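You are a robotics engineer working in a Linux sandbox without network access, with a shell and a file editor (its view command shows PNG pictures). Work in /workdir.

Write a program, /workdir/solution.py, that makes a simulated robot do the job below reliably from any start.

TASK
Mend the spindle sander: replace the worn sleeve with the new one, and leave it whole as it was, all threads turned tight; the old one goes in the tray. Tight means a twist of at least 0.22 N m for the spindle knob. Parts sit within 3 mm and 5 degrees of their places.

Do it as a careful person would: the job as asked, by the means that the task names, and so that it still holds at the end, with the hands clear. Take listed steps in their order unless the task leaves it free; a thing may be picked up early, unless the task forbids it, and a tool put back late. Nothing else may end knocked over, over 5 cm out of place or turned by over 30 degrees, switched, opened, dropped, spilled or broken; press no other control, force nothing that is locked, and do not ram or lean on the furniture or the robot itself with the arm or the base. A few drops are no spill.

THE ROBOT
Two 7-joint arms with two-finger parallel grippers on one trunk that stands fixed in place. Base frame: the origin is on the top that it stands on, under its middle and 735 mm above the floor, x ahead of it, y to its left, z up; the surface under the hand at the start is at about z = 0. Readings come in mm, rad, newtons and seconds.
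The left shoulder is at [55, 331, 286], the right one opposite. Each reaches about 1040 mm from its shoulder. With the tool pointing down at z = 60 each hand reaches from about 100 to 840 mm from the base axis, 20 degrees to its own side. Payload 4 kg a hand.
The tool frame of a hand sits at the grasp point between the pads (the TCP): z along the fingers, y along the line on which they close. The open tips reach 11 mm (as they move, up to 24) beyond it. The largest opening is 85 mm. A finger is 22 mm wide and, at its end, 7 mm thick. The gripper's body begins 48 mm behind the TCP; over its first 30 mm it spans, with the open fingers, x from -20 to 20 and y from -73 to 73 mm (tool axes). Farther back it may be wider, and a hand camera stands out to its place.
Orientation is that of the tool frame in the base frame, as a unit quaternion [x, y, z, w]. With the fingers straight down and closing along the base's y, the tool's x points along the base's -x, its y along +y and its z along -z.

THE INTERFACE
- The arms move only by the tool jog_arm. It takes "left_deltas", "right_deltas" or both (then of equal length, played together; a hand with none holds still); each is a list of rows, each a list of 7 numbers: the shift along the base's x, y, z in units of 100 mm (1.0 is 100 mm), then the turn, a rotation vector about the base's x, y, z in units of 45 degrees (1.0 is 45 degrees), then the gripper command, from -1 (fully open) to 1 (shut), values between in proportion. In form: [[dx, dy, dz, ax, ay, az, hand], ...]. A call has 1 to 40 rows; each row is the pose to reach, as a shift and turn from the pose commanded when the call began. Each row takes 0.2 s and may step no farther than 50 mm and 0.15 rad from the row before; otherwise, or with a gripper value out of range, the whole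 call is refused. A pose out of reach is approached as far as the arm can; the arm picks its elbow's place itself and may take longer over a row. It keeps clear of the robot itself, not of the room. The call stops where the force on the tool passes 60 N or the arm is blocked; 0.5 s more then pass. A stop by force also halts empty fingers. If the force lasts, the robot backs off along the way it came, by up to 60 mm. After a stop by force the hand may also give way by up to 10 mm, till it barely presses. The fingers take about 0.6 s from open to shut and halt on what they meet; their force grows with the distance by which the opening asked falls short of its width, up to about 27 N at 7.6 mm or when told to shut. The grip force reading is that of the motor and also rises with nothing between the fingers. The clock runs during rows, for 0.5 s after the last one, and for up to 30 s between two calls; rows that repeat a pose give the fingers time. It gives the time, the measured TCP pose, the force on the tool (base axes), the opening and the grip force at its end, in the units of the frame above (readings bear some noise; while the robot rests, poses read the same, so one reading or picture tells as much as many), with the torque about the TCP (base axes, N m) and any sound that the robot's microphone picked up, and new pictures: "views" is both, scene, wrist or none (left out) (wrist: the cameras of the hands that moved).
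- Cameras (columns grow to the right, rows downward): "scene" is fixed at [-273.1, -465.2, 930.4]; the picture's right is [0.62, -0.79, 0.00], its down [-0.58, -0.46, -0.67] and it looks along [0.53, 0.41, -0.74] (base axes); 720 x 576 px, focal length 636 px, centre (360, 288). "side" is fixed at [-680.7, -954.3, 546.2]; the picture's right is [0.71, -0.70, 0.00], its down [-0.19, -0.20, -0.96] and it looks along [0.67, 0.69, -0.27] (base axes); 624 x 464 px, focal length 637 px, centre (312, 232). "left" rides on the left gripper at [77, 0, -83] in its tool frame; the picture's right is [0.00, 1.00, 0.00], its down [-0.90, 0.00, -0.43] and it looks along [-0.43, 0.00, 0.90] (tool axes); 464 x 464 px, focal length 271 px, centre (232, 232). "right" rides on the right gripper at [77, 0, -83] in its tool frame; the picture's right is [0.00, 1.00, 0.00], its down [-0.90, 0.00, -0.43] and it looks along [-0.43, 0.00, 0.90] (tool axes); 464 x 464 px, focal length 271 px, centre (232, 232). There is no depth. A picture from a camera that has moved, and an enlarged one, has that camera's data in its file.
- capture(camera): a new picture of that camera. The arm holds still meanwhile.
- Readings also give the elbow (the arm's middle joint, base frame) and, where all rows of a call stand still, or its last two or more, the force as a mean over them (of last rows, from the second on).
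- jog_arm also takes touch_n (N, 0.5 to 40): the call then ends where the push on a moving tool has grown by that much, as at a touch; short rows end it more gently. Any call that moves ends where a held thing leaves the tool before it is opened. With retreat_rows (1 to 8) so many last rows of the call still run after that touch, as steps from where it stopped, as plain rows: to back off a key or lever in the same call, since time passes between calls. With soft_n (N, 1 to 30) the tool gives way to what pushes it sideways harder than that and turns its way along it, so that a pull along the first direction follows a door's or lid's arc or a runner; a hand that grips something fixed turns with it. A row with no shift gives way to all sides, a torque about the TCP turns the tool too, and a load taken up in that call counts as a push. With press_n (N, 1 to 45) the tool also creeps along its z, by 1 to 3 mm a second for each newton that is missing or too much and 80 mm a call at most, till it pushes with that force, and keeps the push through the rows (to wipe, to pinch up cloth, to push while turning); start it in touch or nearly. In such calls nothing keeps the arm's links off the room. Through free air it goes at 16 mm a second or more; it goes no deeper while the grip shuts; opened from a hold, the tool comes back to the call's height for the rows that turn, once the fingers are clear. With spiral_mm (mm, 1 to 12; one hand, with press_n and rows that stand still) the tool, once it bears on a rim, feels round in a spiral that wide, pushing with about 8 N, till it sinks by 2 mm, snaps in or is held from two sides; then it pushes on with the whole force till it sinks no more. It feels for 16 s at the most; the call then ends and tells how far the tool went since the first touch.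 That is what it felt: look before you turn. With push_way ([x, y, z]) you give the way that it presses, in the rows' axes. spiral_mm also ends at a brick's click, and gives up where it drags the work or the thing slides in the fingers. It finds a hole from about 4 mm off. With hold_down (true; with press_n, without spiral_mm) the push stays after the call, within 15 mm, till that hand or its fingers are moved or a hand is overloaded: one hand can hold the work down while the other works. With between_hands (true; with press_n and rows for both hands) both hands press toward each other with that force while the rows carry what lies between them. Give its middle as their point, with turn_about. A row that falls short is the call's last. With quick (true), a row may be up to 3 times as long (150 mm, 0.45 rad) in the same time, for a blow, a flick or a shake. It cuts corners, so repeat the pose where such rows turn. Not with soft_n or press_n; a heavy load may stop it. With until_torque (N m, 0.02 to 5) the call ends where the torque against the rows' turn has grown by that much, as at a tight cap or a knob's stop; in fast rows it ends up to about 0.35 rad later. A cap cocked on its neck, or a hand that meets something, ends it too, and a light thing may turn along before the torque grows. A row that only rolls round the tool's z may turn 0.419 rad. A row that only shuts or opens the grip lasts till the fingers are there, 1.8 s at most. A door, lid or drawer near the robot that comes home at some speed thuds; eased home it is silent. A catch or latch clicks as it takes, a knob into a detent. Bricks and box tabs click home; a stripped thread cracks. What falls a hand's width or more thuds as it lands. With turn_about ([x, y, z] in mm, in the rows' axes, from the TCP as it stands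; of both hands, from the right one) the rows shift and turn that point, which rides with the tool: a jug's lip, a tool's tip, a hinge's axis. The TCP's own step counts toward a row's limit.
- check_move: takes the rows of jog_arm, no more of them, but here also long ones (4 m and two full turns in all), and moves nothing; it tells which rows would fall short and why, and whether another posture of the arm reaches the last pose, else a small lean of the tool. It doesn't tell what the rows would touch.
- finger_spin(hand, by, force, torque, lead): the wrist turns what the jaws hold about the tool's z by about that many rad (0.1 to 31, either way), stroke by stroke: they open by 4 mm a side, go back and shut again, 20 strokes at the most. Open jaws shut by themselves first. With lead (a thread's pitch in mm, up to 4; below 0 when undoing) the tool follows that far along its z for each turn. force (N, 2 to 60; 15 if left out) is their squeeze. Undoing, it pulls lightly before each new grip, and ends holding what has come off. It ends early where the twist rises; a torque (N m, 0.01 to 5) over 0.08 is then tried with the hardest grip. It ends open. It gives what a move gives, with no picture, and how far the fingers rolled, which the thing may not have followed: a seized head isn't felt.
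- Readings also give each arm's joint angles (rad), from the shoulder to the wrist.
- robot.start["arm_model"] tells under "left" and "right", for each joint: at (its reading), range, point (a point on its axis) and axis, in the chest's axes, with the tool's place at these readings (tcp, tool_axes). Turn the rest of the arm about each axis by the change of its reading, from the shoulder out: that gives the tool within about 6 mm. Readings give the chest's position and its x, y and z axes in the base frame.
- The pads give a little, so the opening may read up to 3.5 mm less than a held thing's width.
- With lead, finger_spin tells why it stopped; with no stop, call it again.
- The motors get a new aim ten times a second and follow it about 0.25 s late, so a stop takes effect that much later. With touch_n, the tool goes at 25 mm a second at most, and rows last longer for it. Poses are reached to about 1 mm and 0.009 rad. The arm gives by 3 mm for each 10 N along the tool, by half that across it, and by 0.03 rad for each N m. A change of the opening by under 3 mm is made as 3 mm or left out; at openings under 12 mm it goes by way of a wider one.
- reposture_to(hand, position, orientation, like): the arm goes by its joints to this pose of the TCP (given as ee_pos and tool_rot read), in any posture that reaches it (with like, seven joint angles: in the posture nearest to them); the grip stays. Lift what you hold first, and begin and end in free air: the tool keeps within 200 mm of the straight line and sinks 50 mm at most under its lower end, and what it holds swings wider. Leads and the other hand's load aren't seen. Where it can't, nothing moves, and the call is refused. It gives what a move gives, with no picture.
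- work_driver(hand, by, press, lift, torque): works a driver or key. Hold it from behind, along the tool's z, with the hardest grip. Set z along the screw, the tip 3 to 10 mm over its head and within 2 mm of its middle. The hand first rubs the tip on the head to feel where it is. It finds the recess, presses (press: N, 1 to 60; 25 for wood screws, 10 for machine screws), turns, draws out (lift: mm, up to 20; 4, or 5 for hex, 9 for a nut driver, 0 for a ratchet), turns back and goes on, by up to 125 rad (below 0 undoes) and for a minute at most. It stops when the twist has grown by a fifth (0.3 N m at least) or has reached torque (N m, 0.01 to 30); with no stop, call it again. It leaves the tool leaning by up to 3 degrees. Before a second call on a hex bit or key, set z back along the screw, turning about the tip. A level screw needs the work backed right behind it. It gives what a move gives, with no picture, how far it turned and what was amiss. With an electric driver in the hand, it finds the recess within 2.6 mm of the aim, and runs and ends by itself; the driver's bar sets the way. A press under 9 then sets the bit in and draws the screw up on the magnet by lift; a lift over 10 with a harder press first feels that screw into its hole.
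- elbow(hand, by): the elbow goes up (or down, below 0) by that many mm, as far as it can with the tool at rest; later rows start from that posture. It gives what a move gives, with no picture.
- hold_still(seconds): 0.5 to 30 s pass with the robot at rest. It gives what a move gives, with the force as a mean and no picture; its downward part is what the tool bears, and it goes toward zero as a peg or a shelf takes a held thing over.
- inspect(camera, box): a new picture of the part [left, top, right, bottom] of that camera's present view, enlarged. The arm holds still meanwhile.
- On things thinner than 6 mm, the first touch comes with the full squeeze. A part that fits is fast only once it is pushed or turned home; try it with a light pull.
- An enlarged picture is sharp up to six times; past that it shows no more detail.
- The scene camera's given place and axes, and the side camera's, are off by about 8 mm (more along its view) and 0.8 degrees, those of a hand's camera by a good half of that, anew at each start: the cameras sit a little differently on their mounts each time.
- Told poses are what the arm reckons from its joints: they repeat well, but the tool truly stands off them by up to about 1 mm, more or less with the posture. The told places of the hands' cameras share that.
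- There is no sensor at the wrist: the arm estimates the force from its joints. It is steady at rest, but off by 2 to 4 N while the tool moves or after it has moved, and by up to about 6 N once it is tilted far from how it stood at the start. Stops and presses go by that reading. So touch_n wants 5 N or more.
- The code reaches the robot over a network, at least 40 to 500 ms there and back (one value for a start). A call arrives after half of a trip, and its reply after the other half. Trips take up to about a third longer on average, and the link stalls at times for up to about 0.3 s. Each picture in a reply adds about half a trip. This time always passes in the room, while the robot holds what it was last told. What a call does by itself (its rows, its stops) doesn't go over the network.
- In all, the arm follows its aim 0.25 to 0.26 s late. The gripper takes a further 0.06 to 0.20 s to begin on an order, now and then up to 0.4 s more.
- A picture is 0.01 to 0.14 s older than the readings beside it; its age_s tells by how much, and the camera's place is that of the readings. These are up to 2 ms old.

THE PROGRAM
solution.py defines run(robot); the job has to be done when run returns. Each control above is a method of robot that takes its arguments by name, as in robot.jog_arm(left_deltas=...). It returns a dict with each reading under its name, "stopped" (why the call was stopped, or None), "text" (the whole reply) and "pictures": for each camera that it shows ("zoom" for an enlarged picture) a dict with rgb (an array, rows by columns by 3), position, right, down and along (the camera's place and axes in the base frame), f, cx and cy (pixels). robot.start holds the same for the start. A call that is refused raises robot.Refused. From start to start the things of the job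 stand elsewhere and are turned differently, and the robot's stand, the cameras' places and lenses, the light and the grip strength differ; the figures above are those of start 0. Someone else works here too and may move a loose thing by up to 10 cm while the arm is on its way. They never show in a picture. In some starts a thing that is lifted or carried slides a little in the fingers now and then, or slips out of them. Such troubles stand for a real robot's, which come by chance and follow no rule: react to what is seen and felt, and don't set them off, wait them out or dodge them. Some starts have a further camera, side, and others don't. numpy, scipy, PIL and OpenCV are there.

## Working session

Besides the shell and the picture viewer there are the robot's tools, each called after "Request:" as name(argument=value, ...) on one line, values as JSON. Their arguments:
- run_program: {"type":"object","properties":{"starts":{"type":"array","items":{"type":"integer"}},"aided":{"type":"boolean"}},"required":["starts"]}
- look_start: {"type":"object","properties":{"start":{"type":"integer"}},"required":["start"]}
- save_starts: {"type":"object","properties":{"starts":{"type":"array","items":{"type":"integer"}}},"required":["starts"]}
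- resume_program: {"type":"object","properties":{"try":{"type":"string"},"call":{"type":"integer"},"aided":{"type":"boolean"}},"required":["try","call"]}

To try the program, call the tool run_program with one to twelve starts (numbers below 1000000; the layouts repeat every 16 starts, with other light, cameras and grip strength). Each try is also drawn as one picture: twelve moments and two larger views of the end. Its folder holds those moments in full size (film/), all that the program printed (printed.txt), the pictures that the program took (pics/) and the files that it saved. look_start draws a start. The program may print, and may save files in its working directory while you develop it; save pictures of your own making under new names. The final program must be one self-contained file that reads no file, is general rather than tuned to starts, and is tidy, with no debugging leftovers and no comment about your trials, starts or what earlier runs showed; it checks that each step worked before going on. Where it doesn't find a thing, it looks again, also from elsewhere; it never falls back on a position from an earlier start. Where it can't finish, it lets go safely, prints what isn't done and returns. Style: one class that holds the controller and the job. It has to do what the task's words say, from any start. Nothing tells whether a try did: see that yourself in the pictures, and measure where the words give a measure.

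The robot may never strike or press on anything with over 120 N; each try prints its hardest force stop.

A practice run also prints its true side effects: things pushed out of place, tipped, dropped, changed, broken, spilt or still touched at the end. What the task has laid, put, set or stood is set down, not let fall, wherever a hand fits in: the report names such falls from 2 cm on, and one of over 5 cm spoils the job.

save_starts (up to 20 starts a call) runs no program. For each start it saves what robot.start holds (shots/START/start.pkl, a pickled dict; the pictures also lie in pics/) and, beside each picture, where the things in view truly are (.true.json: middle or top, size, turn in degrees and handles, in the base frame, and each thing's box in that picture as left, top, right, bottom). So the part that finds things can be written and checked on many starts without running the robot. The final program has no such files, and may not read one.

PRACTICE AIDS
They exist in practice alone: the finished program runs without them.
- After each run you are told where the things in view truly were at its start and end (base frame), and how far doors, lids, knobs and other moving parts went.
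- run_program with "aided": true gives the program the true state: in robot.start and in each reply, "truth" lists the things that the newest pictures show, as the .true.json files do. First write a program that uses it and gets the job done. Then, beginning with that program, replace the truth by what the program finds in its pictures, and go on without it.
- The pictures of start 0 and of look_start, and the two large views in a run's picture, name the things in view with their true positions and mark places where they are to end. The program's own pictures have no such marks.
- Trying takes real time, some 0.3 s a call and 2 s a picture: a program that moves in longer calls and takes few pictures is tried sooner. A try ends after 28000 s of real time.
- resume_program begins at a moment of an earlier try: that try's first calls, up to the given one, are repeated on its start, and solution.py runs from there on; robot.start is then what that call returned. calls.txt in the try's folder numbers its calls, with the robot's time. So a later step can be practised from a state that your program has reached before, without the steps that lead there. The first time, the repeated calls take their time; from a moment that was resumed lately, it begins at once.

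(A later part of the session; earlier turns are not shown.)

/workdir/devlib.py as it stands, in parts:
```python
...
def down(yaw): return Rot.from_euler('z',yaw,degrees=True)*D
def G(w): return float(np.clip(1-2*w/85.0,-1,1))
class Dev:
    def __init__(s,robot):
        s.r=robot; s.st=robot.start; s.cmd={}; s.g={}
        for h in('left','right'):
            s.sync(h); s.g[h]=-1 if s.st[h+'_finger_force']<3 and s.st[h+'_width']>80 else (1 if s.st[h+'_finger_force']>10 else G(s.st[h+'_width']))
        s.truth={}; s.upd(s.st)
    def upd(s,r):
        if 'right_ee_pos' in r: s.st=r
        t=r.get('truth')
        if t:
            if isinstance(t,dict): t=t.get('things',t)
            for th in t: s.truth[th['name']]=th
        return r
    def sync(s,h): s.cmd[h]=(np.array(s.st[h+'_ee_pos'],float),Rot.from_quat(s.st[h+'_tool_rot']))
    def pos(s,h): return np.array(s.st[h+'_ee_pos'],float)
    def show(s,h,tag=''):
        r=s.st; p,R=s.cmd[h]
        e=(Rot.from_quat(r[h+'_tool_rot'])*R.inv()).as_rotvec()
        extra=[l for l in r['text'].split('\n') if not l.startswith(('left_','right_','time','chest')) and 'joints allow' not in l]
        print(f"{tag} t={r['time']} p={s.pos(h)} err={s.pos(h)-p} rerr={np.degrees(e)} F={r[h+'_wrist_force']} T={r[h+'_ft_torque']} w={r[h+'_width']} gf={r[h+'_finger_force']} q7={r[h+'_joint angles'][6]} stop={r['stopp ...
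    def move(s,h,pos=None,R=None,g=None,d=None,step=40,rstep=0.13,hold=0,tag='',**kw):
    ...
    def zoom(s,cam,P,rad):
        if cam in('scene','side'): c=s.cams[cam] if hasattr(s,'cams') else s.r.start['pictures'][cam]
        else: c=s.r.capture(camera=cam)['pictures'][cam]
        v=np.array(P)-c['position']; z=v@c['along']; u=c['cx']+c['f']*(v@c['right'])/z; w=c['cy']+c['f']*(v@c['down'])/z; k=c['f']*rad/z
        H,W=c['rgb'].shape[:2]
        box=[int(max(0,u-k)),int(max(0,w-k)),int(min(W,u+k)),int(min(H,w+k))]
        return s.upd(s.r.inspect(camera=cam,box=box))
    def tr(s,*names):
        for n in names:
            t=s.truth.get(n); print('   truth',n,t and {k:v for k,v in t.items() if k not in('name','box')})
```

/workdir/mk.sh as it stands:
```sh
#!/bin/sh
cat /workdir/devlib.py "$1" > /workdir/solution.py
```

View /workdir/pics/m1.png

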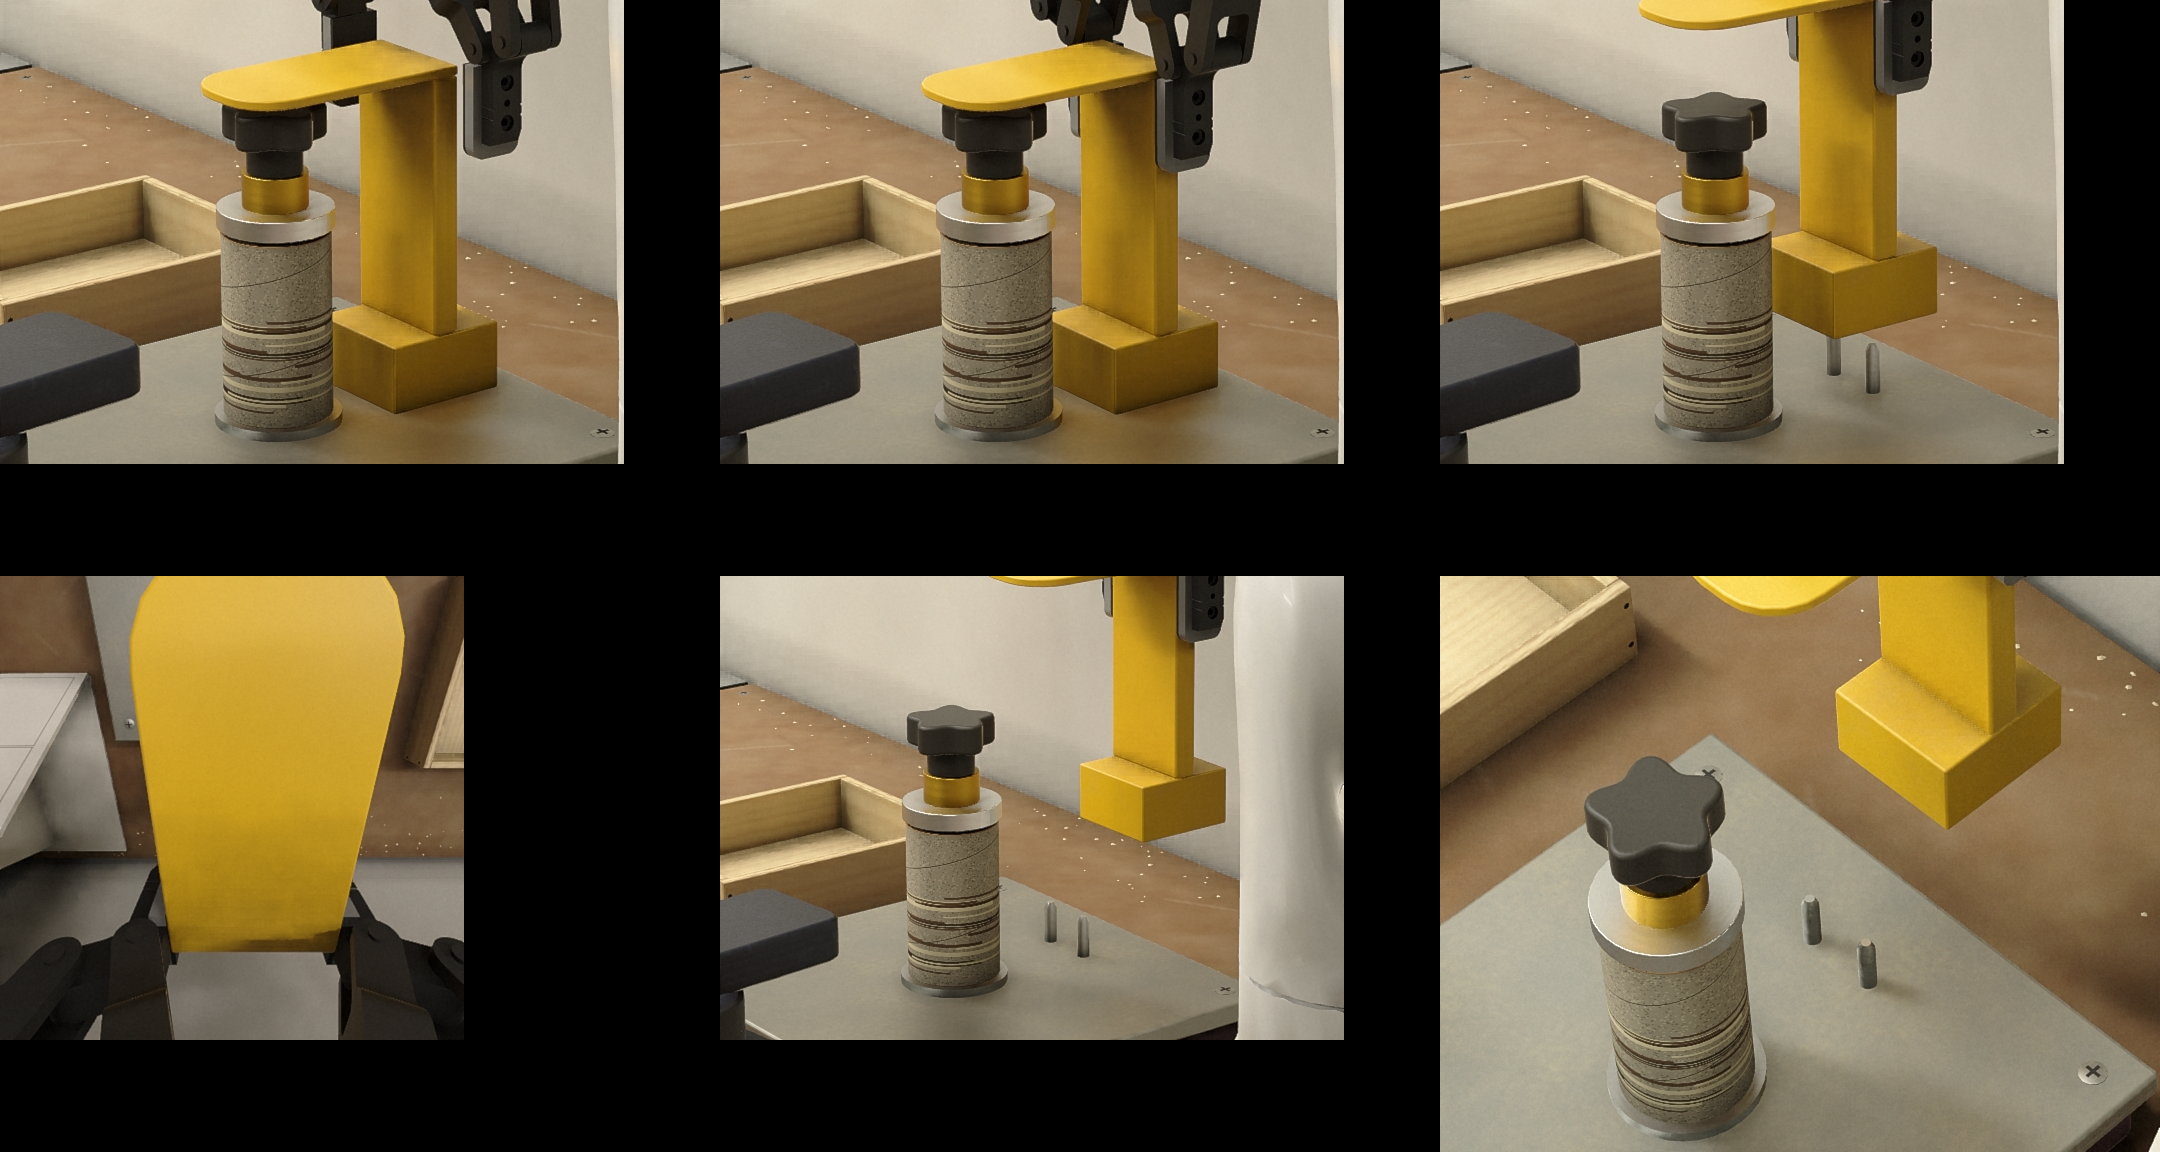

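```bash
cd /workdir; cat runs/003_start0/calls.txt | tail -5; cat > e2.py <<'E'
def run(robot):
    d=Dev(robot); h='right'
    yaw=-7.0; u=np.array([np.cos(np.radians(yaw)),np.sin(np.radians(yaw)),0]); v=np.array([-u[1],u[0],0])
    S=np.array([186,32,0.]); C=S+70*u
    P=S+150*u+115*v
    d.move(h,P+[0,0,202],down(yaw),tag='over')
    d.move(h,P+[0,0,124],tag='down')
    d.move(h,P+[0,0,114],tag='touch',touch_n=6,step=2)
    d.move(h,g=-1,tag='open',hold=2)
    d.move(h,d=[0,0,90],tag='up')
    d.zoom('scene',P+[0,0,60],120); d.tr('spindle guard')
    d.move(h,S+[0,0,220],down(-90),tag='over knob',views='wrist')
    d.move(h,S+[0,0,162],g=G(60),tag='at knob',step=20,views='wrist')
    d.zoom('side',S+[0,0,150],60)
    d.move(h,g=1,tag='shut',hold=2)
    d.zoom('side',S+[0,0,150],60); d.tr('spindle knob')
    for i in range(3):
        r=d.upd(robot.finger_spin(hand=h,by=-6.28,force=30,lead=-1.5))
        d.show(h,'spin'); d.sync(h)
        print({k:v for k,v in r.items() if not k.startswith(('left','right','chest','text','pictures','truth'))})
        d.zoom('side',S+[0,0,150],60); d.tr('spindle knob')
E
./mk.sh e2.py
```

```text
16 18.8 s inspect
17 20.5 s jog_arm
18 23.0 s jog_arm
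19 23.2 s inspect
20 23.4 s inspect
```

Request:
resume_program(try="003_start0", call=18, aided=true)

```text
start 0: the program crashed; ended at 30 s after 5 calls; force stops 0; side effects: none; picture: runs/004_start0/film.png
truly, at the start (base frame, mm): new sleeve middle [59.0, -134.0, 37.0], turned -141.0 degrees; drum washer middle [186.0, 32.0, 116.0], turned -97.0 degrees; brass collar middle [186.0, 32.0, 127.0], turned -97.0 degrees; spindle guard middle [218.0, 29.0, 101.0], turned -97.0 degrees; spindle knob middle [186.0, 32.0, 147.0], turned -97.0 degrees; worn sleeve middle [186.0, 32.0, 73.0], turned -97.0 degrees; worn tray top [268.0, 259.0, 6.0], turned -97.0 degrees; leaflet middle [292.0, -322.0, 133.0], turned -97.0 degrees; tray middle [268.0, 259.0, 18.0], turned -97.0 degrees
truly, at the end (base frame, mm): new sleeve middle [59.0, -134.0, 37.0], turned -141.0 degrees; drum washer middle [186.0, 32.0, 116.0], turned -97.0 degrees; brass collar middle [186.0, 32.0, 127.0], turned -97.0 degrees; spindle guard middle [311.0, 134.0, 69.0], turned -97.0 degrees; spindle knob middle [186.0, 32.0, 147.0], turned -97.0 degrees; worn sleeve middle [186.0, 32.0, 73.0], turned -97.0 degrees; worn tray top [268.0, 259.0, 6.0], turned -97.0 degrees; tray middle [268.0, 259.0, 18.0], turned -97.0 degrees
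over t=24.4 p=[348.6 128.6 202. ] err=[-0.3   0.74  0.  ] rerr=[ 0.46 -0.03  0.12] F=[0.0, -2.4, -2.0] T=[0.26, -0.04, 0.09] w=49.9 gf=26.6 q7=1.988 stop=None []
down t=25.4 p=[348.1 127.9 124.6] err=[-0.8   0.04  0.6 ] rerr=[ 0.34 -0.14  0.  ] F=[0.0, -1.2, -1.6] T=[0.15, 0.04, 0.04] w=49.9 gf=26.7 q7=1.97 stop=None []
touch t=27.5 p=[348.6 128.1 118.9] err=[-0.3   0.24  4.9 ] rerr=[ 0.23 -0.01  0.  ] F=[-0.5, 0.1, -3.0] T=[0.07, 0.03, 0.05] w=49.9 gf=26.6 q7=1.97 stop=stopped in row 6 (right hand): the force on the tool changed by as much as was asked; the commanded pose now lies on the row's line, as far along as the tool got ["stopped in row 6 (right hand): the force on the tool changed by as much as was asked; the commanded pose now lies on the row's line, as far along as the tool got"]
open t=28.9 p=[348.6 128.1 118.9] err=[0. 0. 0.] rerr=[ 0.23 -0.01  0.  ] F=[-0.2, 0.3, -1.1] T=[0.04, 0.12, 0.06] w=85.3 gf=0.1 q7=1.97 stop=None []
up t=30.3 p=[348.2 128.  209.1] err=[-0.4 -0.1  0.2] rerr=[ 0.23 -0.01  0.  ] F=[0.0, -2.1, -1.2] T=[0.3, 0.02, -0.04] w=85.3 gf=0.0 q7=1.969 stop=None []
Traceback (most recent call last):
  File "solution.py", line 61, in run
    d.zoom('scene',P+[0,0,60],120); d.tr('spindle guard')
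    ~~~~~~^^^^^^^^^^^^^^^^^^^^^^^^
  File "solution.py", line 42, in zoom
    if cam in('scene','side'): c=s.cams[cam] if hasattr(s,'cams') else s.r.start['pictures'][cam]
                                                                       ~~~~~~~~~~~~~~~~~~~~~^^^^^
KeyError: 'scene'
```

```bash
cd /workdir; python3 - <<'E'
s=open('devlib.py').read()
s=s.replace("""        if cam in('scene','side'): c=s.cams[cam] if hasattr(s,'cams') else s.r.start['pictures'][cam]
""","""        if cam in('scene','side'):
            if cam not in s.cams: s.cams[cam]=s.r.start['pictures'].get(cam) or s.r.capture(camera=cam)['pictures'][cam]
            c=s.cams[cam]
""").replace("s.cmd={};","s.cmd={}; s.cams={};").replace(""" stop={r['stopped']}",extra)""",""" ",[e[:230] for e in extra])""")
open('devlib.py','w').write(s)
s=open('e2.py').read()
a=s.index("    d.move(h,P+[0,0,202]"); b=s.index("    d.zoom('scene'")
open('e2.py','w').write(s[:a]+s[b:])
E
./mk.sh e2.py; tail -3 runs/004_start0/calls.txt
```

```text
21 27.5 s jog_arm
22 28.9 s jog_arm
23 30.3 s jog_arm
```

Request:
resume_program(try="004_start0", call=23, aided=true)

```text
start 0: the program ran to its end; ended at 123 s after 14 calls; force stops 0; side effects: none; picture: runs/005_start0/film.png
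truly, at the start (base frame, mm): new sleeve middle [59.0, -134.0, 37.0], turned -141.0 degrees; drum washer middle [186.0, 32.0, 116.0], turned -97.0 degrees; brass collar middle [186.0, 32.0, 127.0], turned -97.0 degrees; spindle guard middle [218.0, 29.0, 101.0], turned -97.0 degrees; spindle knob middle [186.0, 32.0, 147.0], turned -97.0 degrees; worn sleeve middle [186.0, 32.0, 73.0], turned -97.0 degrees; worn tray top [268.0, 259.0, 6.0], turned -97.0 degrees; leaflet middle [292.0, -322.0, 133.0], turned -97.0 degrees; tray middle [268.0, 259.0, 18.0], turned -97.0 degrees
truly, at the end (base frame, mm): rubber drum middle [186.0, 32.0, 74.0], turned -97.0 degrees; new sleeve middle [59.0, -134.0, 37.0], turned -141.0 degrees; drum washer middle [186.0, 32.0, 116.0], turned -97.0 degrees; brass collar middle [186.0, 32.0, 127.0], turned -97.0 degrees; spindle guard middle [311.0, 134.0, 69.0], turned -97.0 degrees; spindle knob middle [186.0, 32.0, 151.0], turned 118.0 degrees; worn sleeve middle [186.0, 32.0, 73.0], turned -97.0 degrees; worn tray top [268.0, 259.0, 6.0], turned -97.0 degrees; tray middle [268.0, 259.0, 18.0], turned -97.0 degrees; leaflet middle [292.0, -322.0, 133.0], turned -97.0 degrees
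.38, 0.16, 0.24] w=60.3 gf=0.1 q7=0.438  []
shut t=37.4 p=[186.8  31.6 161.7] err=[ 0.8 -0.4 -0.3] rerr=[-0.08  0.24 -0.  ] F=[2.5, -0.7, -1.5] T=[0.1, 0.01, 0.15] w=38.7 gf=27.0 q7=0.436  []
   truth spindle knob {'centre': [186.0, 32.0, 147.0], 'size': [40.0, 38.0, 26.0], 'yaw': -96.0, 'tilt': 0, 'foot_top_z': [134.0, 160.0]}
spin t=47.3 p=[187.2  31.1 164.8] err=[ 1.2 -0.9  2.8] rerr=[   1.44   -0.11 -151.49] F=[4.5, -5.9, 3.9] T=[0.44, -0.26, 0.01] w=38.0 gf=26.4 q7=3.04  ['the right upper arm leant on something, up to 109 N', 'hardest press of base, trunk or arm so far: 108 N', 'stops so far: 1', 'stopped: the arm was blocked (upper arm on something outside); the commanded pose is now the measured one', 'fingers rolled: -3.002', 'strokes: 2']
{'stopped': 'the arm was blocked (upper arm on something outside); the commanded pose is now the measured one', 'time': 47.3, 'the right upper arm leant on something, up to 109 N': '', 'hardest press of base, trunk or arm so far': '108 N', 'stops so far': 1, 'fingers rolled': -3.002, 'strokes': 2}
   truth spindle knob {'centre': [186.0, 32.0, 148.0], 'size': [40.0, 38.0, 26.0], 'yaw': 118.0, 'tilt': 0, 'foot_top_z': [135.0, 161.0]}
spin t=85.0 p=[186.7  32.  165.5] err=[-0.5  0.9  0.7] rerr=[-0.06  0.57 -0.51] F=[0.9, -1.9, 0.7] T=[0.43, 0.2, -0.02] w=57.2 gf=0.0 q7=3.068  ['the right upper arm leant on something, up to 55 N', 'hardest press of base, trunk or arm so far: 108 N', 'stops so far: 1', 'fingers rolled: -6.283', 'strokes: 3']
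{'stopped': None, 'time': 85.0, 'the right upper arm leant on something, up to 55 N': '', 'hardest press of base, trunk or arm so far': '108 N', 'stops so far': 1, 'fingers rolled': -6.283, 'strokes': 3}
   truth spindle knob {'centre': [186.0, 32.0, 149.0], 'size': [40.0, 38.0, 26.0], 'yaw': 118.0, 'tilt': 0, 'foot_top_z': [136.0, 162.0]}
spin t=122.6 p=[187.   32.  166.6] err=[0.3 0.  1.1] rerr=[-0.1   0.73 -0.26] F=[0.6, -1.8, -1.5] T=[0.35, 0.13, -0.04] w=57.2 gf=0.0 q7=3.063  ['the right upper arm leant on something, up to 7 N', 'hardest press of base, trunk or arm so far: 108 N', 'stops so far: 1', 'fingers rolled: -6.283', 'strokes: 3']
{'stopped': None, 'time': 122.6, 'the right upper arm leant on something, up to 7 N': '', 'hardest press of base, trunk or arm so far': '108 N', 'stops so far': 1, 'fingers rolled': -6.283, 'strokes': 3}
   truth spindle knob {'centre': [186.0, 32.0, 151.0], 'size': [40.0, 38.0, 26.0], 'yaw': 118.0, 'tilt': 0, 'foot_top_z': [138.0, 164.0]}
```

View /workdir/runs/005_start0/film.png

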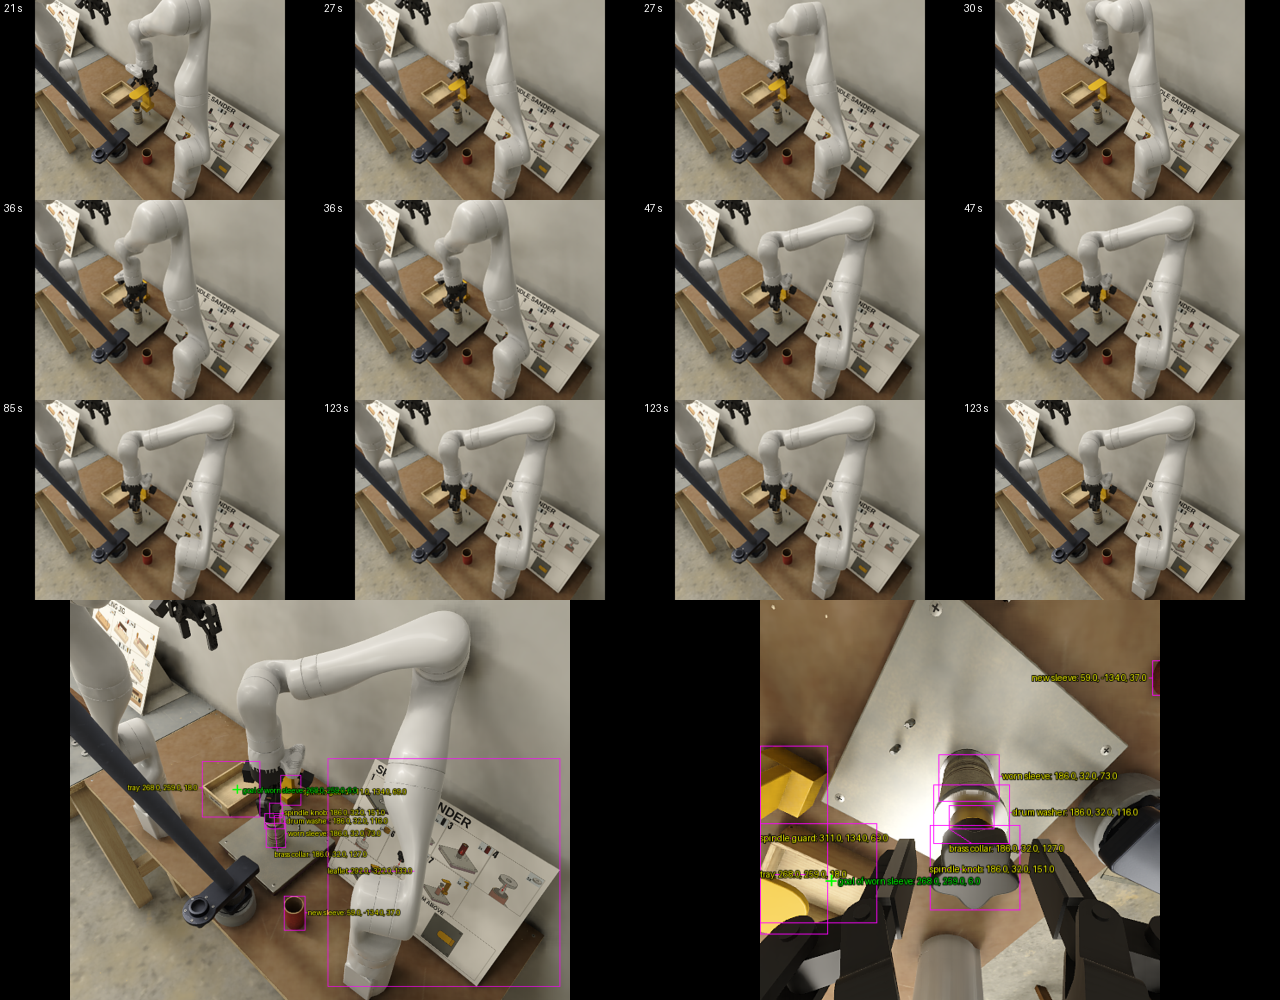

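```bash
cd /workdir; head -5 runs/005_start0/printed.txt; ls runs/005_start0/film runs/005_start0/pics
```

```text
   truth spindle guard {'centre': [311.0, 134.0, 69.0], 'size': [50.0, 116.0, 137.0], 'yaw': -97.0, 'tilt': 0, 'foot_top_z': [0.0, 137.0]}
over knob t=33.9 p=[186.4  31.8 219.8] err=[ 0.4 -0.2 -0.2] rerr=[0.08 0.08 0.08] F=[-2.0, -1.7, 0.5] T=[0.31, -0.1, 0.05] w=85.3 gf=0.1 q7=0.401  []
at knob t=35.2 p=[186.5  31.3 161.4] err=[ 0.5 -0.7 -0.6] rerr=[-0.16  0.32 -0.  ] F=[0.5, -1.9, -0.8] T=[0.38, 0.16, 0.24] w=60.3 gf=0.1 q7=0.438  []
shut t=37.4 p=[186.8  31.6 161.7] err=[ 0.8 -0.4 -0.3] rerr=[-0.08  0.24 -0.  ] F=[2.5, -0.7, -1.5] T=[0.1, 0.01, 0.15] w=38.7 gf=27.0 q7=0.436  []
   truth spindle knob {'centre': [186.0, 32.0, 147.0], 'size': [40.0, 38.0, 26.0], 'yaw': -96.0, 'tilt': 0, 'foot_top_z': [134.0, 160.0]}
runs/005_start0/film:
00_21s.png
01_27s.png
02_27s.png
03_30s.png
04_36s.png
05_36s.png
06_47s.png
07_47s.png
08_85s.png
09_123s.png
10_123s.png
11_123s.png

runs/005_start0/pics:
031_scene.json
031_scene.png
032_zoom.json
032_zoom.png
033_right.json
033_right.png
034_right.json
034_right.png
035_side.json
035_side.png
036_zoom.json
036_zoom.png
039_zoom.json
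039_zoom.png
042_zoom.json
042_zoom.png
045_zoom.json
045_zoom.png
048_zoom.json
048_zoom.png
```

```bash
cd /workdir; sed -i "s/q7={r\[h+'_joint angles'\]\[6\]}/q7={r[h+'_joint angles'][6]} el={r[h+'_elbow']}/" devlib.py; cat >> devlib.py <<'E'
    def roll(s,h,ang,dz=0,pre=None,post=None,g=None,rs=0.4,tag='',**kw):
        p0,R0=s.cmd[h]; a=np.radians(ang); n=int(abs(a)/rs)+1
        if g is not None: s.g[h]=g
        rows=[[0,0,0,0,0,0,s.g[h]]]*(pre or 0)
        rows+=[[0,0,dz*(i+1)/n/100,0,0,a*(i+1)/n/(np.pi/4),s.g[h]] for i in range(n)]
        rows+=[rows[-1]]*(post or 0)
        r=s.upd(s.r.jog_arm(**{h+'_deltas':[[float(x) for x in q] for q in rows]},**kw))
        s.cmd[h]=(p0+[0,0,dz],Rot.from_rotvec([0,0,a])*R0)
        s.show(h,tag)
        if r['stopped'] or any(k in kw for k in('press_n','soft_n')): s.sync(h)
        return r
E
cat > e3.py <<'E'
def run(robot):
    d=Dev(robot); h='right'
    yaw=-7.0; u=np.array([np.cos(np.radians(yaw)),np.sin(np.radians(yaw)),0]); v=np.array([-u[1],u[0],0])
    S=np.array([186,32,0.])
    d.move(h,S+[0,0,220],down(-97),tag='over knob',g=G(58))
    d.roll(h,-144,tag='wind')
    d.move(h,S+[0,0,163],tag='at knob',step=20,views='wrist')
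    for i in range(12):
        d.move(h,g=1,tag='shut',hold=1)
        d.roll(h,216,dz=0.9,tag='turn',post=2)
        z=d.pos(h)[2]
        r=d.move(h,d=[0,0,3],tag='pull',hold=2)
        d.zoom('side',S+[0,0,150],60); d.tr('spindle knob')
        if d.pos(h)[2]-z>2.2 and r[h+'_wrist_force'][2]>-5: break
        d.move(h,d=[0,0,-3],tag='back')
        d.move(h,g=G(58),tag='open',hold=1)
        d.roll(h,-216,tag='wind')
E
./mk.sh e3.py
```

```text
(no output)
```

Request:
resume_program(try="004_start0", call=23, aided=true)

```text
start 0: the program ran to its end; ended at 161 s after 71 calls; force stops 0; side effects: spindle knob is still touched; picture: runs/006_start0/film.png
truly, at the start (base frame, mm): new sleeve middle [59.0, -134.0, 37.0], turned -141.0 degrees; drum washer middle [186.0, 32.0, 116.0], turned -97.0 degrees; brass collar middle [186.0, 32.0, 127.0], turned -97.0 degrees; spindle guard middle [218.0, 29.0, 101.0], turned -97.0 degrees; spindle knob middle [186.0, 32.0, 147.0], turned -97.0 degrees; worn sleeve middle [186.0, 32.0, 73.0], turned -97.0 degrees; worn tray top [268.0, 259.0, 6.0], turned -97.0 degrees; leaflet middle [292.0, -322.0, 133.0], turned -97.0 degrees; tray middle [268.0, 259.0, 18.0], turned -97.0 degrees
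truly, at the end (base frame, mm): rubber drum middle [186.0, 32.0, 74.0], turned -97.0 degrees; new sleeve middle [59.0, -134.0, 37.0], turned -141.0 degrees; drum washer middle [186.0, 32.0, 116.0], turned -97.0 degrees; brass collar middle [186.0, 32.0, 127.0], turned -97.0 degrees; spindle guard middle [311.0, 134.0, 69.0], turned -97.0 degrees; spindle knob middle [187.0, 31.0, 159.0], turned -97.0 degrees; worn sleeve middle [186.0, 32.0, 73.0], turned -97.0 degrees; worn tray top [268.0, 259.0, 6.0], turned -97.0 degrees; tray middle [268.0, 259.0, 18.0], turned -97.0 degrees; leaflet middle [292.0, -322.0, 133.0], turned -97.0 degrees
', 'stops so far: 2']
shut t=142.7 p=[186.9  31.8 170.2] err=[-0.2  0.2  0.2] rerr=[ 0.16 -0.1   0.01] F=[0.1, -0.5, -1.4] T=[0.12, 0.08, 0.03] w=38.0 gf=26.6 q7=-1.436 el=[-77.9, -81.0, 596.0]  ['hardest press of base, trunk or arm so far: 91 N', 'stops so far: 2']
turn t=146.4 p=[186.2  31.8 170.9] err=[-0.9  0.2 -0. ] rerr=[ 0.2  -0.16  0.23] F=[-4.6, 0.6, -4.5] T=[0.08, 0.01, -0.04] w=38.0 gf=26.5 q7=0.529 el=[350.1, -219.0, 569.8]  ['hardest press of base, trunk or arm so far: 91 N', 'stops so far: 2']
pull t=147.6 p=[186.2  31.8 170.9] err=[-0.9  0.2 -3. ] rerr=[ 0.33 -0.08  0.23] F=[-4.9, 3.4, -12.7] T=[0.07, -0.07, -0.01] w=38.0 gf=26.5 q7=0.531 el=[350.3, -220.0, 571.0]  ['hardest press of base, trunk or arm so far: 91 N', 'stops so far: 2']
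   truth spindle knob {'centre': [186.0, 32.0, 155.0], 'size': [40.0, 38.0, 26.0], 'yaw': 48.0, 'tilt': 0, 'foot_top_z': [142.0, 168.0]}
back t=148.7 p=[186.2  31.8 170.9] err=[-0.9  0.2 -0. ] rerr=[ 0.33 -0.08  0.23] F=[-4.3, 0.8, -4.9] T=[0.07, 0.03, -0.02] w=38.0 gf=27.0 q7=0.531 el=[350.3, -220.0, 571.0]  ['hardest press of base, trunk or arm so far: 91 N', 'stops so far: 2']
open t=150.5 p=[186.3  31.8 170.9] err=[-0.8  0.2 -0. ] rerr=[ 0.33 -0.08  0.23] F=[-0.9, -1.2, -2.2] T=[0.31, -0.06, 0.07] w=58.0 gf=0.1 q7=0.531 el=[349.0, -220.0, 571.1]  ['hardest press of base, trunk or arm so far: 91 N', 'stops so far: 2']
wind t=154.0 p=[186.9  31.8 171. ] err=[-0.2  0.2  0.1] rerr=[0.02 0.11 0.02] F=[-1.9, 0.6, -0.3] T=[-0.05, -0.03, 0.03] w=58.0 gf=0.0 q7=-1.44 el=[-78.0, -80.0, 595.9]  ['hardest press of base, trunk or arm so far: 91 N', 'stops so far: 2']
shut t=155.7 p=[187.3  31.8 171. ] err=[0.2 0.2 0.1] rerr=[-0.07  0.17  0.17] F=[-1.0, -1.1, 0.0] T=[0.12, -0.06, 0.0] w=38.0 gf=26.6 q7=-1.438 el=[-77.0, -80.2, 596.2]  ['hardest press of base, trunk or arm so far: 91 N', 'stops so far: 2']
turn t=159.4 p=[186.3  31.8 172.4] err=[-0.8  0.2  0.6] rerr=[0.36 0.03 0.48] F=[-3.0, -1.3, 0.1] T=[0.14, 0.36, 0.0] w=38.0 gf=27.2 q7=0.538 el=[349.9, -221.0, 571.0]  ['hardest press of base, trunk or arm so far: 91 N', 'stops so far: 2']
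pull t=160.6 p=[187.2  31.1 174.7] err=[ 0.1 -0.5 -0.1] rerr=[ 0.17 -0.28  0.11] F=[-1.0, -1.1, -1.7] T=[0.22, -0.13, -0.1] w=38.0 gf=26.6 q7=0.536 el=[347.9, -222.1, 573.1]  ['hardest press of base, trunk or arm so far: 91 N', 'stops so far: 2']
   truth spindle knob {'centre': [187.0, 31.0, 159.0], 'size': [40.0, 38.0, 26.0], 'yaw': -97.0, 'tilt': 0, 'foot_top_z': [146.0, 172.0]}
```

```bash
cd /workdir; cut -c1-230 runs/006_start0/printed.txt | grep -v -e ^back -e ^open | head -40
```

```text
over knob t=33.5 p=[186.2  32.  219.4] err=[ 0.2  0.  -0.6] rerr=[ 0.18  0.31 -0.13] F=[-1.1, -1.6, -2.2] T=[0.32, -0.08, 0.16] w=58.5 gf=0.1 q7=0.288 el=[86.9, -219.1, 691.0]  []
wind t=36.2 p=[186.3  32.  219.5] err=[ 0.3  0.  -0.5] rerr=[ 0.12 -0.47  0.07] F=[-1.1, 0.0, -0.2] T=[0.08, -0.12, 0.02] w=58.5 gf=0.1 q7=-1.443 el=[-100.0, -87.8, 591.0]  []
at knob t=37.4 p=[185.9  31.8 162.6] err=[-0.1 -0.2 -0.4] rerr=[-0.02 -0.26  0.23] F=[0.6, -1.0, 1.8] T=[0.21, 0.27, 0.11] w=58.5 gf=0.2 q7=-1.452 el=[-80.9, -81.9, 596.0]  []
shut t=39.0 p=[186.8  32.1 163.1] err=[0.8 0.1 0.1] rerr=[ 0.18 -0.37  0.23] F=[2.4, 0.5, 0.9] T=[0.15, 0.12, 0.04] w=38.0 gf=26.4 q7=-1.45 el=[-82.0, -83.1, 595.9]  []
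turn t=42.9 p=[186.5  32.  164. ] err=[0.5 0.  0.1] rerr=[ 0.04 -0.36 -0.77] F=[-0.8, 0.7, -2.6] T=[0.03, 0.49, -0.02] w=38.0 gf=26.8 q7=0.553 el=[348.1, -218.0, 571.9]  ['the right upper arm leant on something, up to 61 N', 'hard
pull t=44.2 p=[186.5  32.  164. ] err=[ 0.  0. -3.] rerr=[-0.   -0.    0.11] F=[1.6, 1.2, -9.8] T=[0.1, 0.33, 0.03] w=38.0 gf=27.4 q7=0.538 el=[353.0, -216.9, 566.0]  ['the right upper arm leant on something, up to 17 N', 'hardest
   truth spindle knob {'centre': [186.0, 32.0, 148.0], 'size': [40.0, 38.0, 26.0], 'yaw': 119.0, 'tilt': 0, 'foot_top_z': [135.0, 161.0]}
wind t=50.4 p=[186.3  32.5 163.8] err=[-0.2  0.5 -0.2] rerr=[-0.09 -0.37 -0.08] F=[-0.7, -0.7, -0.7] T=[0.16, 0.06, 0.08] w=58.0 gf=0.0 q7=-1.461 el=[-80.0, -82.1, 595.0]  ['the right upper arm leant on something, up to 4 N', 'har
shut t=51.8 p=[186.7  32.5 163.8] err=[ 0.2  0.5 -0.2] rerr=[-0.12 -0.21  0.02] F=[-0.4, -0.6, -0.1] T=[0.2, 0.03, 0.07] w=38.0 gf=26.9 q7=-1.461 el=[-80.0, -81.1, 594.8]  ['hardest press of base, trunk or arm so far: 59 N', 'stop
turn t=56.2 p=[187.1  31.6 164.6] err=[ 0.6 -0.4 -0.3] rerr=[ 0.27 -0.88  0.  ] F=[-0.9, -0.6, -2.1] T=[0.43, 0.3, 0.02] w=38.0 gf=27.2 q7=0.539 el=[345.8, -218.0, 573.9]  ['the right upper arm leant on something, up to 92 N', 'ha
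pull t=57.5 p=[187.   31.6 164.6] err=[-0.1  0.  -3. ] rerr=[-0.   -0.    0.11] F=[-2.0, 1.6, -10.2] T=[0.2, 0.06, 0.08] w=38.0 gf=27.0 q7=0.515 el=[354.1, -216.1, 565.0]  ['the right upper arm leant on something, up to 18 N', 'ha
   truth spindle knob {'centre': [186.0, 32.0, 149.0], 'size': [40.0, 38.0, 26.0], 'yaw': -25.0, 'tilt': 0, 'foot_top_z': [136.0, 162.0]}
wind t=63.4 p=[186.2  32.2 164.7] err=[-0.9  0.6  0.1] rerr=[ 0.22 -0.    0.01] F=[2.4, 0.1, 0.3] T=[0.01, 0.36, 0.11] w=58.0 gf=0.1 q7=-1.428 el=[-78.2, -77.9, 594.0]  ['the right upper arm leant on something, up to 6 N', 'hardes
shut t=64.8 p=[187.4  31.4 164.7] err=[ 0.3 -0.2  0.1] rerr=[ 0.22 -0.    0.01] F=[2.2, 0.4, 0.0] T=[-0.08, 0.36, 0.15] w=38.0 gf=27.4 q7=-1.424 el=[-77.1, -78.1, 593.9]  ['hardest press of base, trunk or arm so far: 91 N', 'stops
turn t=68.5 p=[185.8  32.1 165.4] err=[-1.3  0.5 -0.1] rerr=[ 0.22 -0.05  0.7 ] F=[-2.8, -2.6, -4.3] T=[-0.04, 0.12, 0.08] w=38.0 gf=26.1 q7=0.52 el=[354.2, -216.1, 565.1]  ['the right upper arm leant on something, up to 14 N', 'h
pull t=69.8 p=[185.8  32.1 165.4] err=[-1.3  0.5 -3.1] rerr=[ 0.22 -0.05  0.7 ] F=[-1.1, -0.7, -10.2] T=[0.0, 0.02, 0.13] w=38.0 gf=26.6 q7=0.52 el=[354.2, -216.1, 565.1]  ['the right upper arm leant on something, up to 20 N', 'ha
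   truth spindle knob {'centre': [186.0, 32.0, 150.0], 'size': [40.0, 38.0, 26.0], 'yaw': -169.0, 'tilt': 0, 'foot_top_z': [137.0, 163.0]}
wind t=76.4 p=[187.   32.6 165.5] err=[-0.1  1.   0. ] rerr=[0.02 0.11 0.17] F=[0.9, 0.2, 0.1] T=[-0.07, 0.24, 0.15] w=58.0 gf=0.1 q7=-1.428 el=[-76.9, -76.9, 593.2]  ['hardest press of base, trunk or arm so far: 91 N', 'stops so 
shut t=78.1 p=[187.1  31.5 165.8] err=[ 0.  -0.1  0.3] rerr=[ 0.16 -0.1   0.01] F=[0.3, -1.2, 1.7] T=[0.2, 0.19, 0.06] w=38.0 gf=27.0 q7=-1.429 el=[-77.9, -77.8, 594.2]  ['hardest press of base, trunk or arm so far: 91 N', 'stops 
turn t=81.8 p=[186.3  31.9 166.4] err=[-0.8  0.3  0. ] rerr=[0.24 0.06 0.59] F=[-5.3, -1.5, -2.6] T=[0.16, 0.05, 0.07] w=38.0 gf=27.0 q7=0.522 el=[352.8, -216.8, 566.2]  ['hardest press of base, trunk or arm so far: 91 N', 'stops 
pull t=83.0 p=[186.3  31.9 166.5] err=[-0.8  0.3 -2.9] rerr=[0.24 0.06 0.7 ] F=[-5.0, 0.2, -11.3] T=[0.21, 0.06, 0.06] w=38.0 gf=26.5 q7=0.524 el=[352.8, -216.8, 566.2]  ['hardest press of base, trunk or arm so far: 91 N', 'stops 
   truth spindle knob {'centre': [186.0, 32.0, 151.0], 'size': [40.0, 38.0, 26.0], 'yaw': 47.0, 'tilt': 0, 'foot_top_z': [138.0, 164.0]}
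wind t=89.7 p=[186.3  32.7 167. ] err=[-0.8  1.1  0.6] rerr=[ 0.1  -0.2  -0.08] F=[0.0, -0.7, -0.7] T=[0.12, 0.02, 0.04] w=58.0 gf=0.0 q7=-1.436 el=[-79.1, -79.0, 593.9]  ['hardest press of base, trunk or arm so far: 91 N', 'stops
shut t=91.6 p=[187.2  31.6 167. ] err=[0.1 0.  0.6] rerr=[ 0.16 -0.1   0.01] F=[-0.3, 0.3, 0.1] T=[0.0, -0.09, -0.04] w=38.0 gf=26.9 q7=-1.433 el=[-78.1, -79.0, 594.0]  ['hardest press of base, trunk or arm so far: 91 N', 'stops s
turn t=95.3 p=[186.2  31.8 167.6] err=[-0.9  0.2  0.3] rerr=[ 0.22 -0.05  0.47] F=[-4.1, 1.4, -1.5] T=[-0.19, 0.04, 0.0] w=38.0 gf=26.4 q7=0.525 el=[352.1, -218.1, 567.2]  ['hardest press of base, trunk or arm so far: 91 N', 'stop
pull t=96.6 p=[186.2  31.8 167.6] err=[-0.9  0.2 -2.7] rerr=[ 0.33 -0.08  0.59] F=[-4.5, 3.3, -9.1] T=[-0.11, -0.05, 0.04] w=38.0 gf=26.5 q7=0.527 el=[352.1, -218.1, 567.2]  ['hardest press of base, trunk or arm so far: 91 N', 'st
   truth spindle knob {'centre': [186.0, 32.0, 151.0], 'size': [40.0, 38.0, 26.0], 'yaw': -96.0, 'tilt': 0, 'foot_top_z': [138.0, 165.0]}
wind t=102.9 p=[187.   32.3 167.6] err=[-0.1  0.7  0.3] rerr=[ 0.2  -0.26  0.07] F=[-1.5, -0.6, -1.5] T=[0.11, -0.3, -0.15] w=58.0 gf=0.0 q7=-1.433 el=[-79.1, -79.0, 594.1]  ['hardest press of base, trunk or arm so far: 91 N', 'st
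shut t=104.5 p=[187.   32.  167.6] err=[-0.1  0.4  0.3] rerr=[ 0.01 -0.14  0.17] F=[-1.4, -1.1, -1.2] T=[0.24, -0.25, -0.1] w=38.0 gf=26.3 q7=-1.433 el=[-78.1, -79.0, 594.0]  ['hardest press of base, trunk or arm so far: 91 N', 's
turn t=108.2 p=[186.1  31.6 168.2] err=[-1.  0. -0.] rerr=[ 0.22 -0.05  0.34] F=[-5.3, 0.5, -2.1] T=[-0.01, -0.18, 0.15] w=38.0 gf=26.8 q7=0.525 el=[350.9, -218.0, 568.0]  ['hardest press of base, trunk or arm so far: 91 N', 'stop
pull t=109.4 p=[186.2  31.6 168.2] err=[-0.9  0.  -3. ] rerr=[ 0.33 -0.08  0.48] F=[-5.3, 2.1, -9.4] T=[0.11, -0.18, 0.2] w=38.0 gf=26.7 q7=0.527 el=[350.9, -218.0, 568.0]  ['hardest press of base, trunk or arm so far: 91 N', 'sto
   truth spindle knob {'centre': [186.0, 32.0, 152.0], 'size': [40.0, 38.0, 26.0], 'yaw': 120.0, 'tilt': 0, 'foot_top_z': [139.0, 165.0]}
wind t=115.7 p=[187.1  31.8 168.3] err=[0.  0.2 0.1] rerr=[0.08 0.21 0.02] F=[-0.8, -0.7, 1.0] T=[0.06, -0.01, 0.05] w=58.0 gf=0.1 q7=-1.426 el=[-77.1, -78.0, 594.2]  ['hardest press of base, trunk or arm so far: 91 N', 'stops so 
shut t=117.1 p=[187.   31.7 168.4] err=[-0.1  0.1  0.2] rerr=[0.08 0.21 0.02] F=[-0.6, -1.2, 0.6] T=[0.14, 0.04, 0.08] w=38.5 gf=26.9 q7=-1.428 el=[-77.1, -78.0, 594.2]  ['hardest press of base, trunk or arm so far: 91 N', 'stops 
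turn t=120.8 p=[186.1  32.1 168.9] err=[-1.   0.5 -0.2] rerr=[ 0.33 -0.08  0.34] F=[-2.3, -1.0, -0.9] T=[0.31, 0.31, 0.12] w=38.0 gf=26.6 q7=0.525 el=[351.2, -217.9, 568.2]  ['hardest press of base, trunk or arm so far: 91 N', 'st
pull t=122.0 p=[186.1  32.1 168.9] err=[-1.   0.5 -3.2] rerr=[ 0.33 -0.08  0.48] F=[-2.5, 1.3, -8.9] T=[0.38, 0.28, 0.15] w=38.0 gf=26.3 q7=0.527 el=[350.9, -218.8, 569.0]  ['hardest press of base, trunk or arm so far: 91 N', 'sto
   truth spindle knob {'centre': [186.0, 32.0, 153.0], 'size': [40.0, 38.0, 26.0], 'yaw': -24.0, 'tilt': 0, 'foot_top_z': [140.0, 166.0]}
wind t=128.4 p=[186.9  32.4 169.2] err=[-0.2  0.8  0.1] rerr=[-0.04  0.01  0.07] F=[0.6, -1.7, -0.5] T=[0.09, 0.1, 0.26] w=58.0 gf=0.0 q7=-1.438 el=[-77.0, -79.1, 595.1]  ['hardest press of base, trunk or arm so far: 91 N', 'stops
shut t=129.8 p=[187.1  31.5 169.5] err=[ 0.  -0.1  0.4] rerr=[0.12 0.05 0.01] F=[0.8, -1.2, -0.1] T=[0.04, 0.2, 0.0] w=38.5 gf=26.2 q7=-1.44 el=[-77.2, -81.0, 596.0]  ['hardest press of base, trunk or arm so far: 91 N', 'stops so 
turn t=133.7 p=[186.1  31.8 170.2] err=[-1.   0.2  0.2] rerr=[ 0.33 -0.08  0.23] F=[-2.6, -0.1, -3.3] T=[0.06, 0.18, 0.05] w=38.5 gf=26.2 q7=0.527 el=[351.0, -219.2, 569.2]  ['hardest press of base, trunk or arm so far: 91 N', 'st
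```

```bash
cd /workdir; sed -i "s/if not l.startswith(('left_','right_','time','chest'))/if not l.startswith(('left_','right_','time','chest','hardest','stops so'))/" devlib.py; cat > e4.py <<'E'
def run(robot):
    d=Dev(robot); h='right'
    S=np.array([186,32,0.])
    d.move(h,S+[0,0,220],down(0),tag='over knob',g=G(58))
    for rs in (0.14,0.2,0.24,0.28):
        d.roll(h,-144,rs=rs,tag=f'wind {rs}')
        d.roll(h,-108,rs=rs,tag=f'wind {rs}')
        d.roll(h,252,rs=rs,tag=f'back {rs}')
        print(d.st['right_joint angles'])
        if d.st['right_elbow'][0]>200: break
E
./mk.sh e4.py
```

```text
(no output)
```

Request:
resume_program(try="004_start0", call=23)

```text
start 0: the program ran to its end; ended at 76 s after 13 calls; force stops 0; side effects: none; picture: runs/007_start0/film.png
truly, at the start (base frame, mm): new sleeve middle [59.0, -134.0, 37.0], turned -141.0 degrees; drum washer middle [186.0, 32.0, 116.0], turned -97.0 degrees; brass collar middle [186.0, 32.0, 127.0], turned -97.0 degrees; spindle guard middle [218.0, 29.0, 101.0], turned -97.0 degrees; spindle knob middle [186.0, 32.0, 147.0], turned -97.0 degrees; worn sleeve middle [186.0, 32.0, 73.0], turned -97.0 degrees; worn tray top [268.0, 259.0, 6.0], turned -97.0 degrees; leaflet middle [292.0, -322.0, 133.0], turned -97.0 degrees; tray middle [268.0, 259.0, 18.0], turned -97.0 degrees
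truly, at the end (base frame, mm): new sleeve middle [59.0, -134.0, 37.0], turned -141.0 degrees; drum washer middle [186.0, 32.0, 116.0], turned -97.0 degrees; brass collar middle [186.0, 32.0, 127.0], turned -97.0 degrees; spindle guard middle [311.0, 134.0, 69.0], turned -97.0 degrees; spindle knob middle [186.0, 32.0, 147.0], turned -97.0 degrees; worn sleeve middle [186.0, 32.0, 73.0], turned -97.0 degrees; worn tray top [268.0, 259.0, 6.0], turned -97.0 degrees; tray middle [268.0, 259.0, 18.0], turned -97.0 degrees; leaflet middle [292.0, -322.0, 133.0], turned -97.0 degrees
186.1  31.6 219.2] err=[ 0.1 -0.4 -0.8] rerr=[-0.11 -0.11  0.34] F=[0.0, 0.0, -1.1] T=[0.1, 0.22, 0.0] w=58.5 gf=0.1 q7=1.85 el=[118.9, -230.1, 690.0]  []
wind 0.14 t=36.2 p=[186.   32.3 220.1] err=[0.  0.3 0.1] rerr=[ 0.25 -0.04  0.11] F=[-1.4, -0.7, 0.8] T=[0.22, -0.11, 0.0] w=58.5 gf=0.0 q7=-0.506 el=[78.0, -216.9, 691.0]  []
wind 0.14 t=39.6 p=[186.9  31.6 219.6] err=[ 0.9 -0.4 -0.4] rerr=[-0.11 -0.35 -0.02] F=[-0.4, -0.9, -1.1] T=[0.09, 0.08, 0.01] w=58.5 gf=0.0 q7=-2.265 el=[44.9, -201.1, 686.0]  []
back 0.14 t=46.6 p=[185.6  31.7 219.8] err=[-0.4 -0.3 -0.2] rerr=[0.   0.   0.34] F=[-0.6, -0.8, -1.3] T=[0.1, 0.02, 0.18] w=58.5 gf=0.0 q7=1.848 el=[120.1, -230.1, 690.1]  []
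[1.075, 0.283, -0.201, 1.833, 0.065, 1.033, 1.848]
wind 0.2 t=49.9 p=[186.2  32.  219.6] err=[ 0.2  0.  -0.4] rerr=[ 0.04 -0.11  0.  ] F=[-1.1, -0.8, -0.1] T=[0.34, -0.14, 0.05] w=58.5 gf=0.1 q7=-0.513 el=[79.1, -215.9, 689.9]  []
wind 0.2 t=52.5 p=[186.   31.8 219.3] err=[ 0.  -0.2 -0.7] rerr=[-0.13 -0.19 -0.02] F=[-0.4, -1.7, -0.7] T=[0.4, -0.08, 0.15] w=58.5 gf=0.1 q7=-2.274 el=[47.0, -202.2, 686.0]  []
back 0.2 t=57.6 p=[186.1  32.  219.7] err=[ 0.1  0.  -0.3] rerr=[-0.23  0.    0.34] F=[0.0, -1.1, -0.1] T=[0.26, 0.03, 0.0] w=58.5 gf=0.2 q7=1.843 el=[122.2, -230.0, 690.1]  []
[1.066, 0.286, -0.211, 1.829, 0.068, 1.037, 1.843]
wind 0.24 t=60.5 p=[186.4  32.  219.8] err=[ 0.4  0.  -0.2] rerr=[ 0.22  0.07 -0.25] F=[-0.5, -0.9, -0.5] T=[0.19, 0.08, 0.16] w=58.5 gf=0.0 q7=-0.211 el=[4.9, -179.9, 675.0]  []
wind 0.24 t=62.7 p=[186.1  32.  220.2] err=[0.1 0.  0.2] rerr=[ 0.17 -0.55 -0.34] F=[-0.8, -1.7, 0.1] T=[0.23, -0.05, 0.03] w=58.5 gf=0.0 q7=-1.721 el=[-86.0, -108.2, 612.2]  []
back 0.24 t=67.3 p=[185.9  31.8 219.5] err=[-0.1 -0.2 -0.5] rerr=[-0.23  0.    0.23] F=[-0.1, -2.1, -0.5] T=[0.38, 0.16, -0.05] w=58.5 gf=0.0 q7=1.658 el=[169.1, -240.9, 682.1]  []
[0.731, 0.351, -0.663, 1.819, 0.246, 1.059, 1.658]
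wind 0.28 t=69.8 p=[185.8  32.3 219.4] err=[-0.2  0.3 -0.6] rerr=[ 0.44  0.14 -0.25] F=[-0.4, -1.1, -0.1] T=[0.22, 0.0, 0.11] w=58.5 gf=0.1 q7=-0.099 el=[-21.1, -163.0, 663.9]  []
wind 0.28 t=72.2 p=[186.   32.2 219.4] err=[ 0.   0.2 -0.6] rerr=[ 0.01 -0.57 -0.02] F=[-0.5, 0.3, -0.5] T=[-0.03, -0.07, 0.2] w=58.5 gf=0.0 q7=-1.642 el=[-99.9, -88.2, 591.0]  []
back 0.28 t=76.2 p=[186.   31.9 219.3] err=[ 0.  -0.1 -0.7] rerr=[-0.23  0.34  0.34] F=[0.1, 0.2, 0.2] T=[-0.08, 0.07, 0.02] w=58.5 gf=0.0 q7=1.388 el=[248.0, -248.9, 653.9]  []
[0.45, 0.52, -1.14, 1.808, 0.511, 1.154, 1.388]
```

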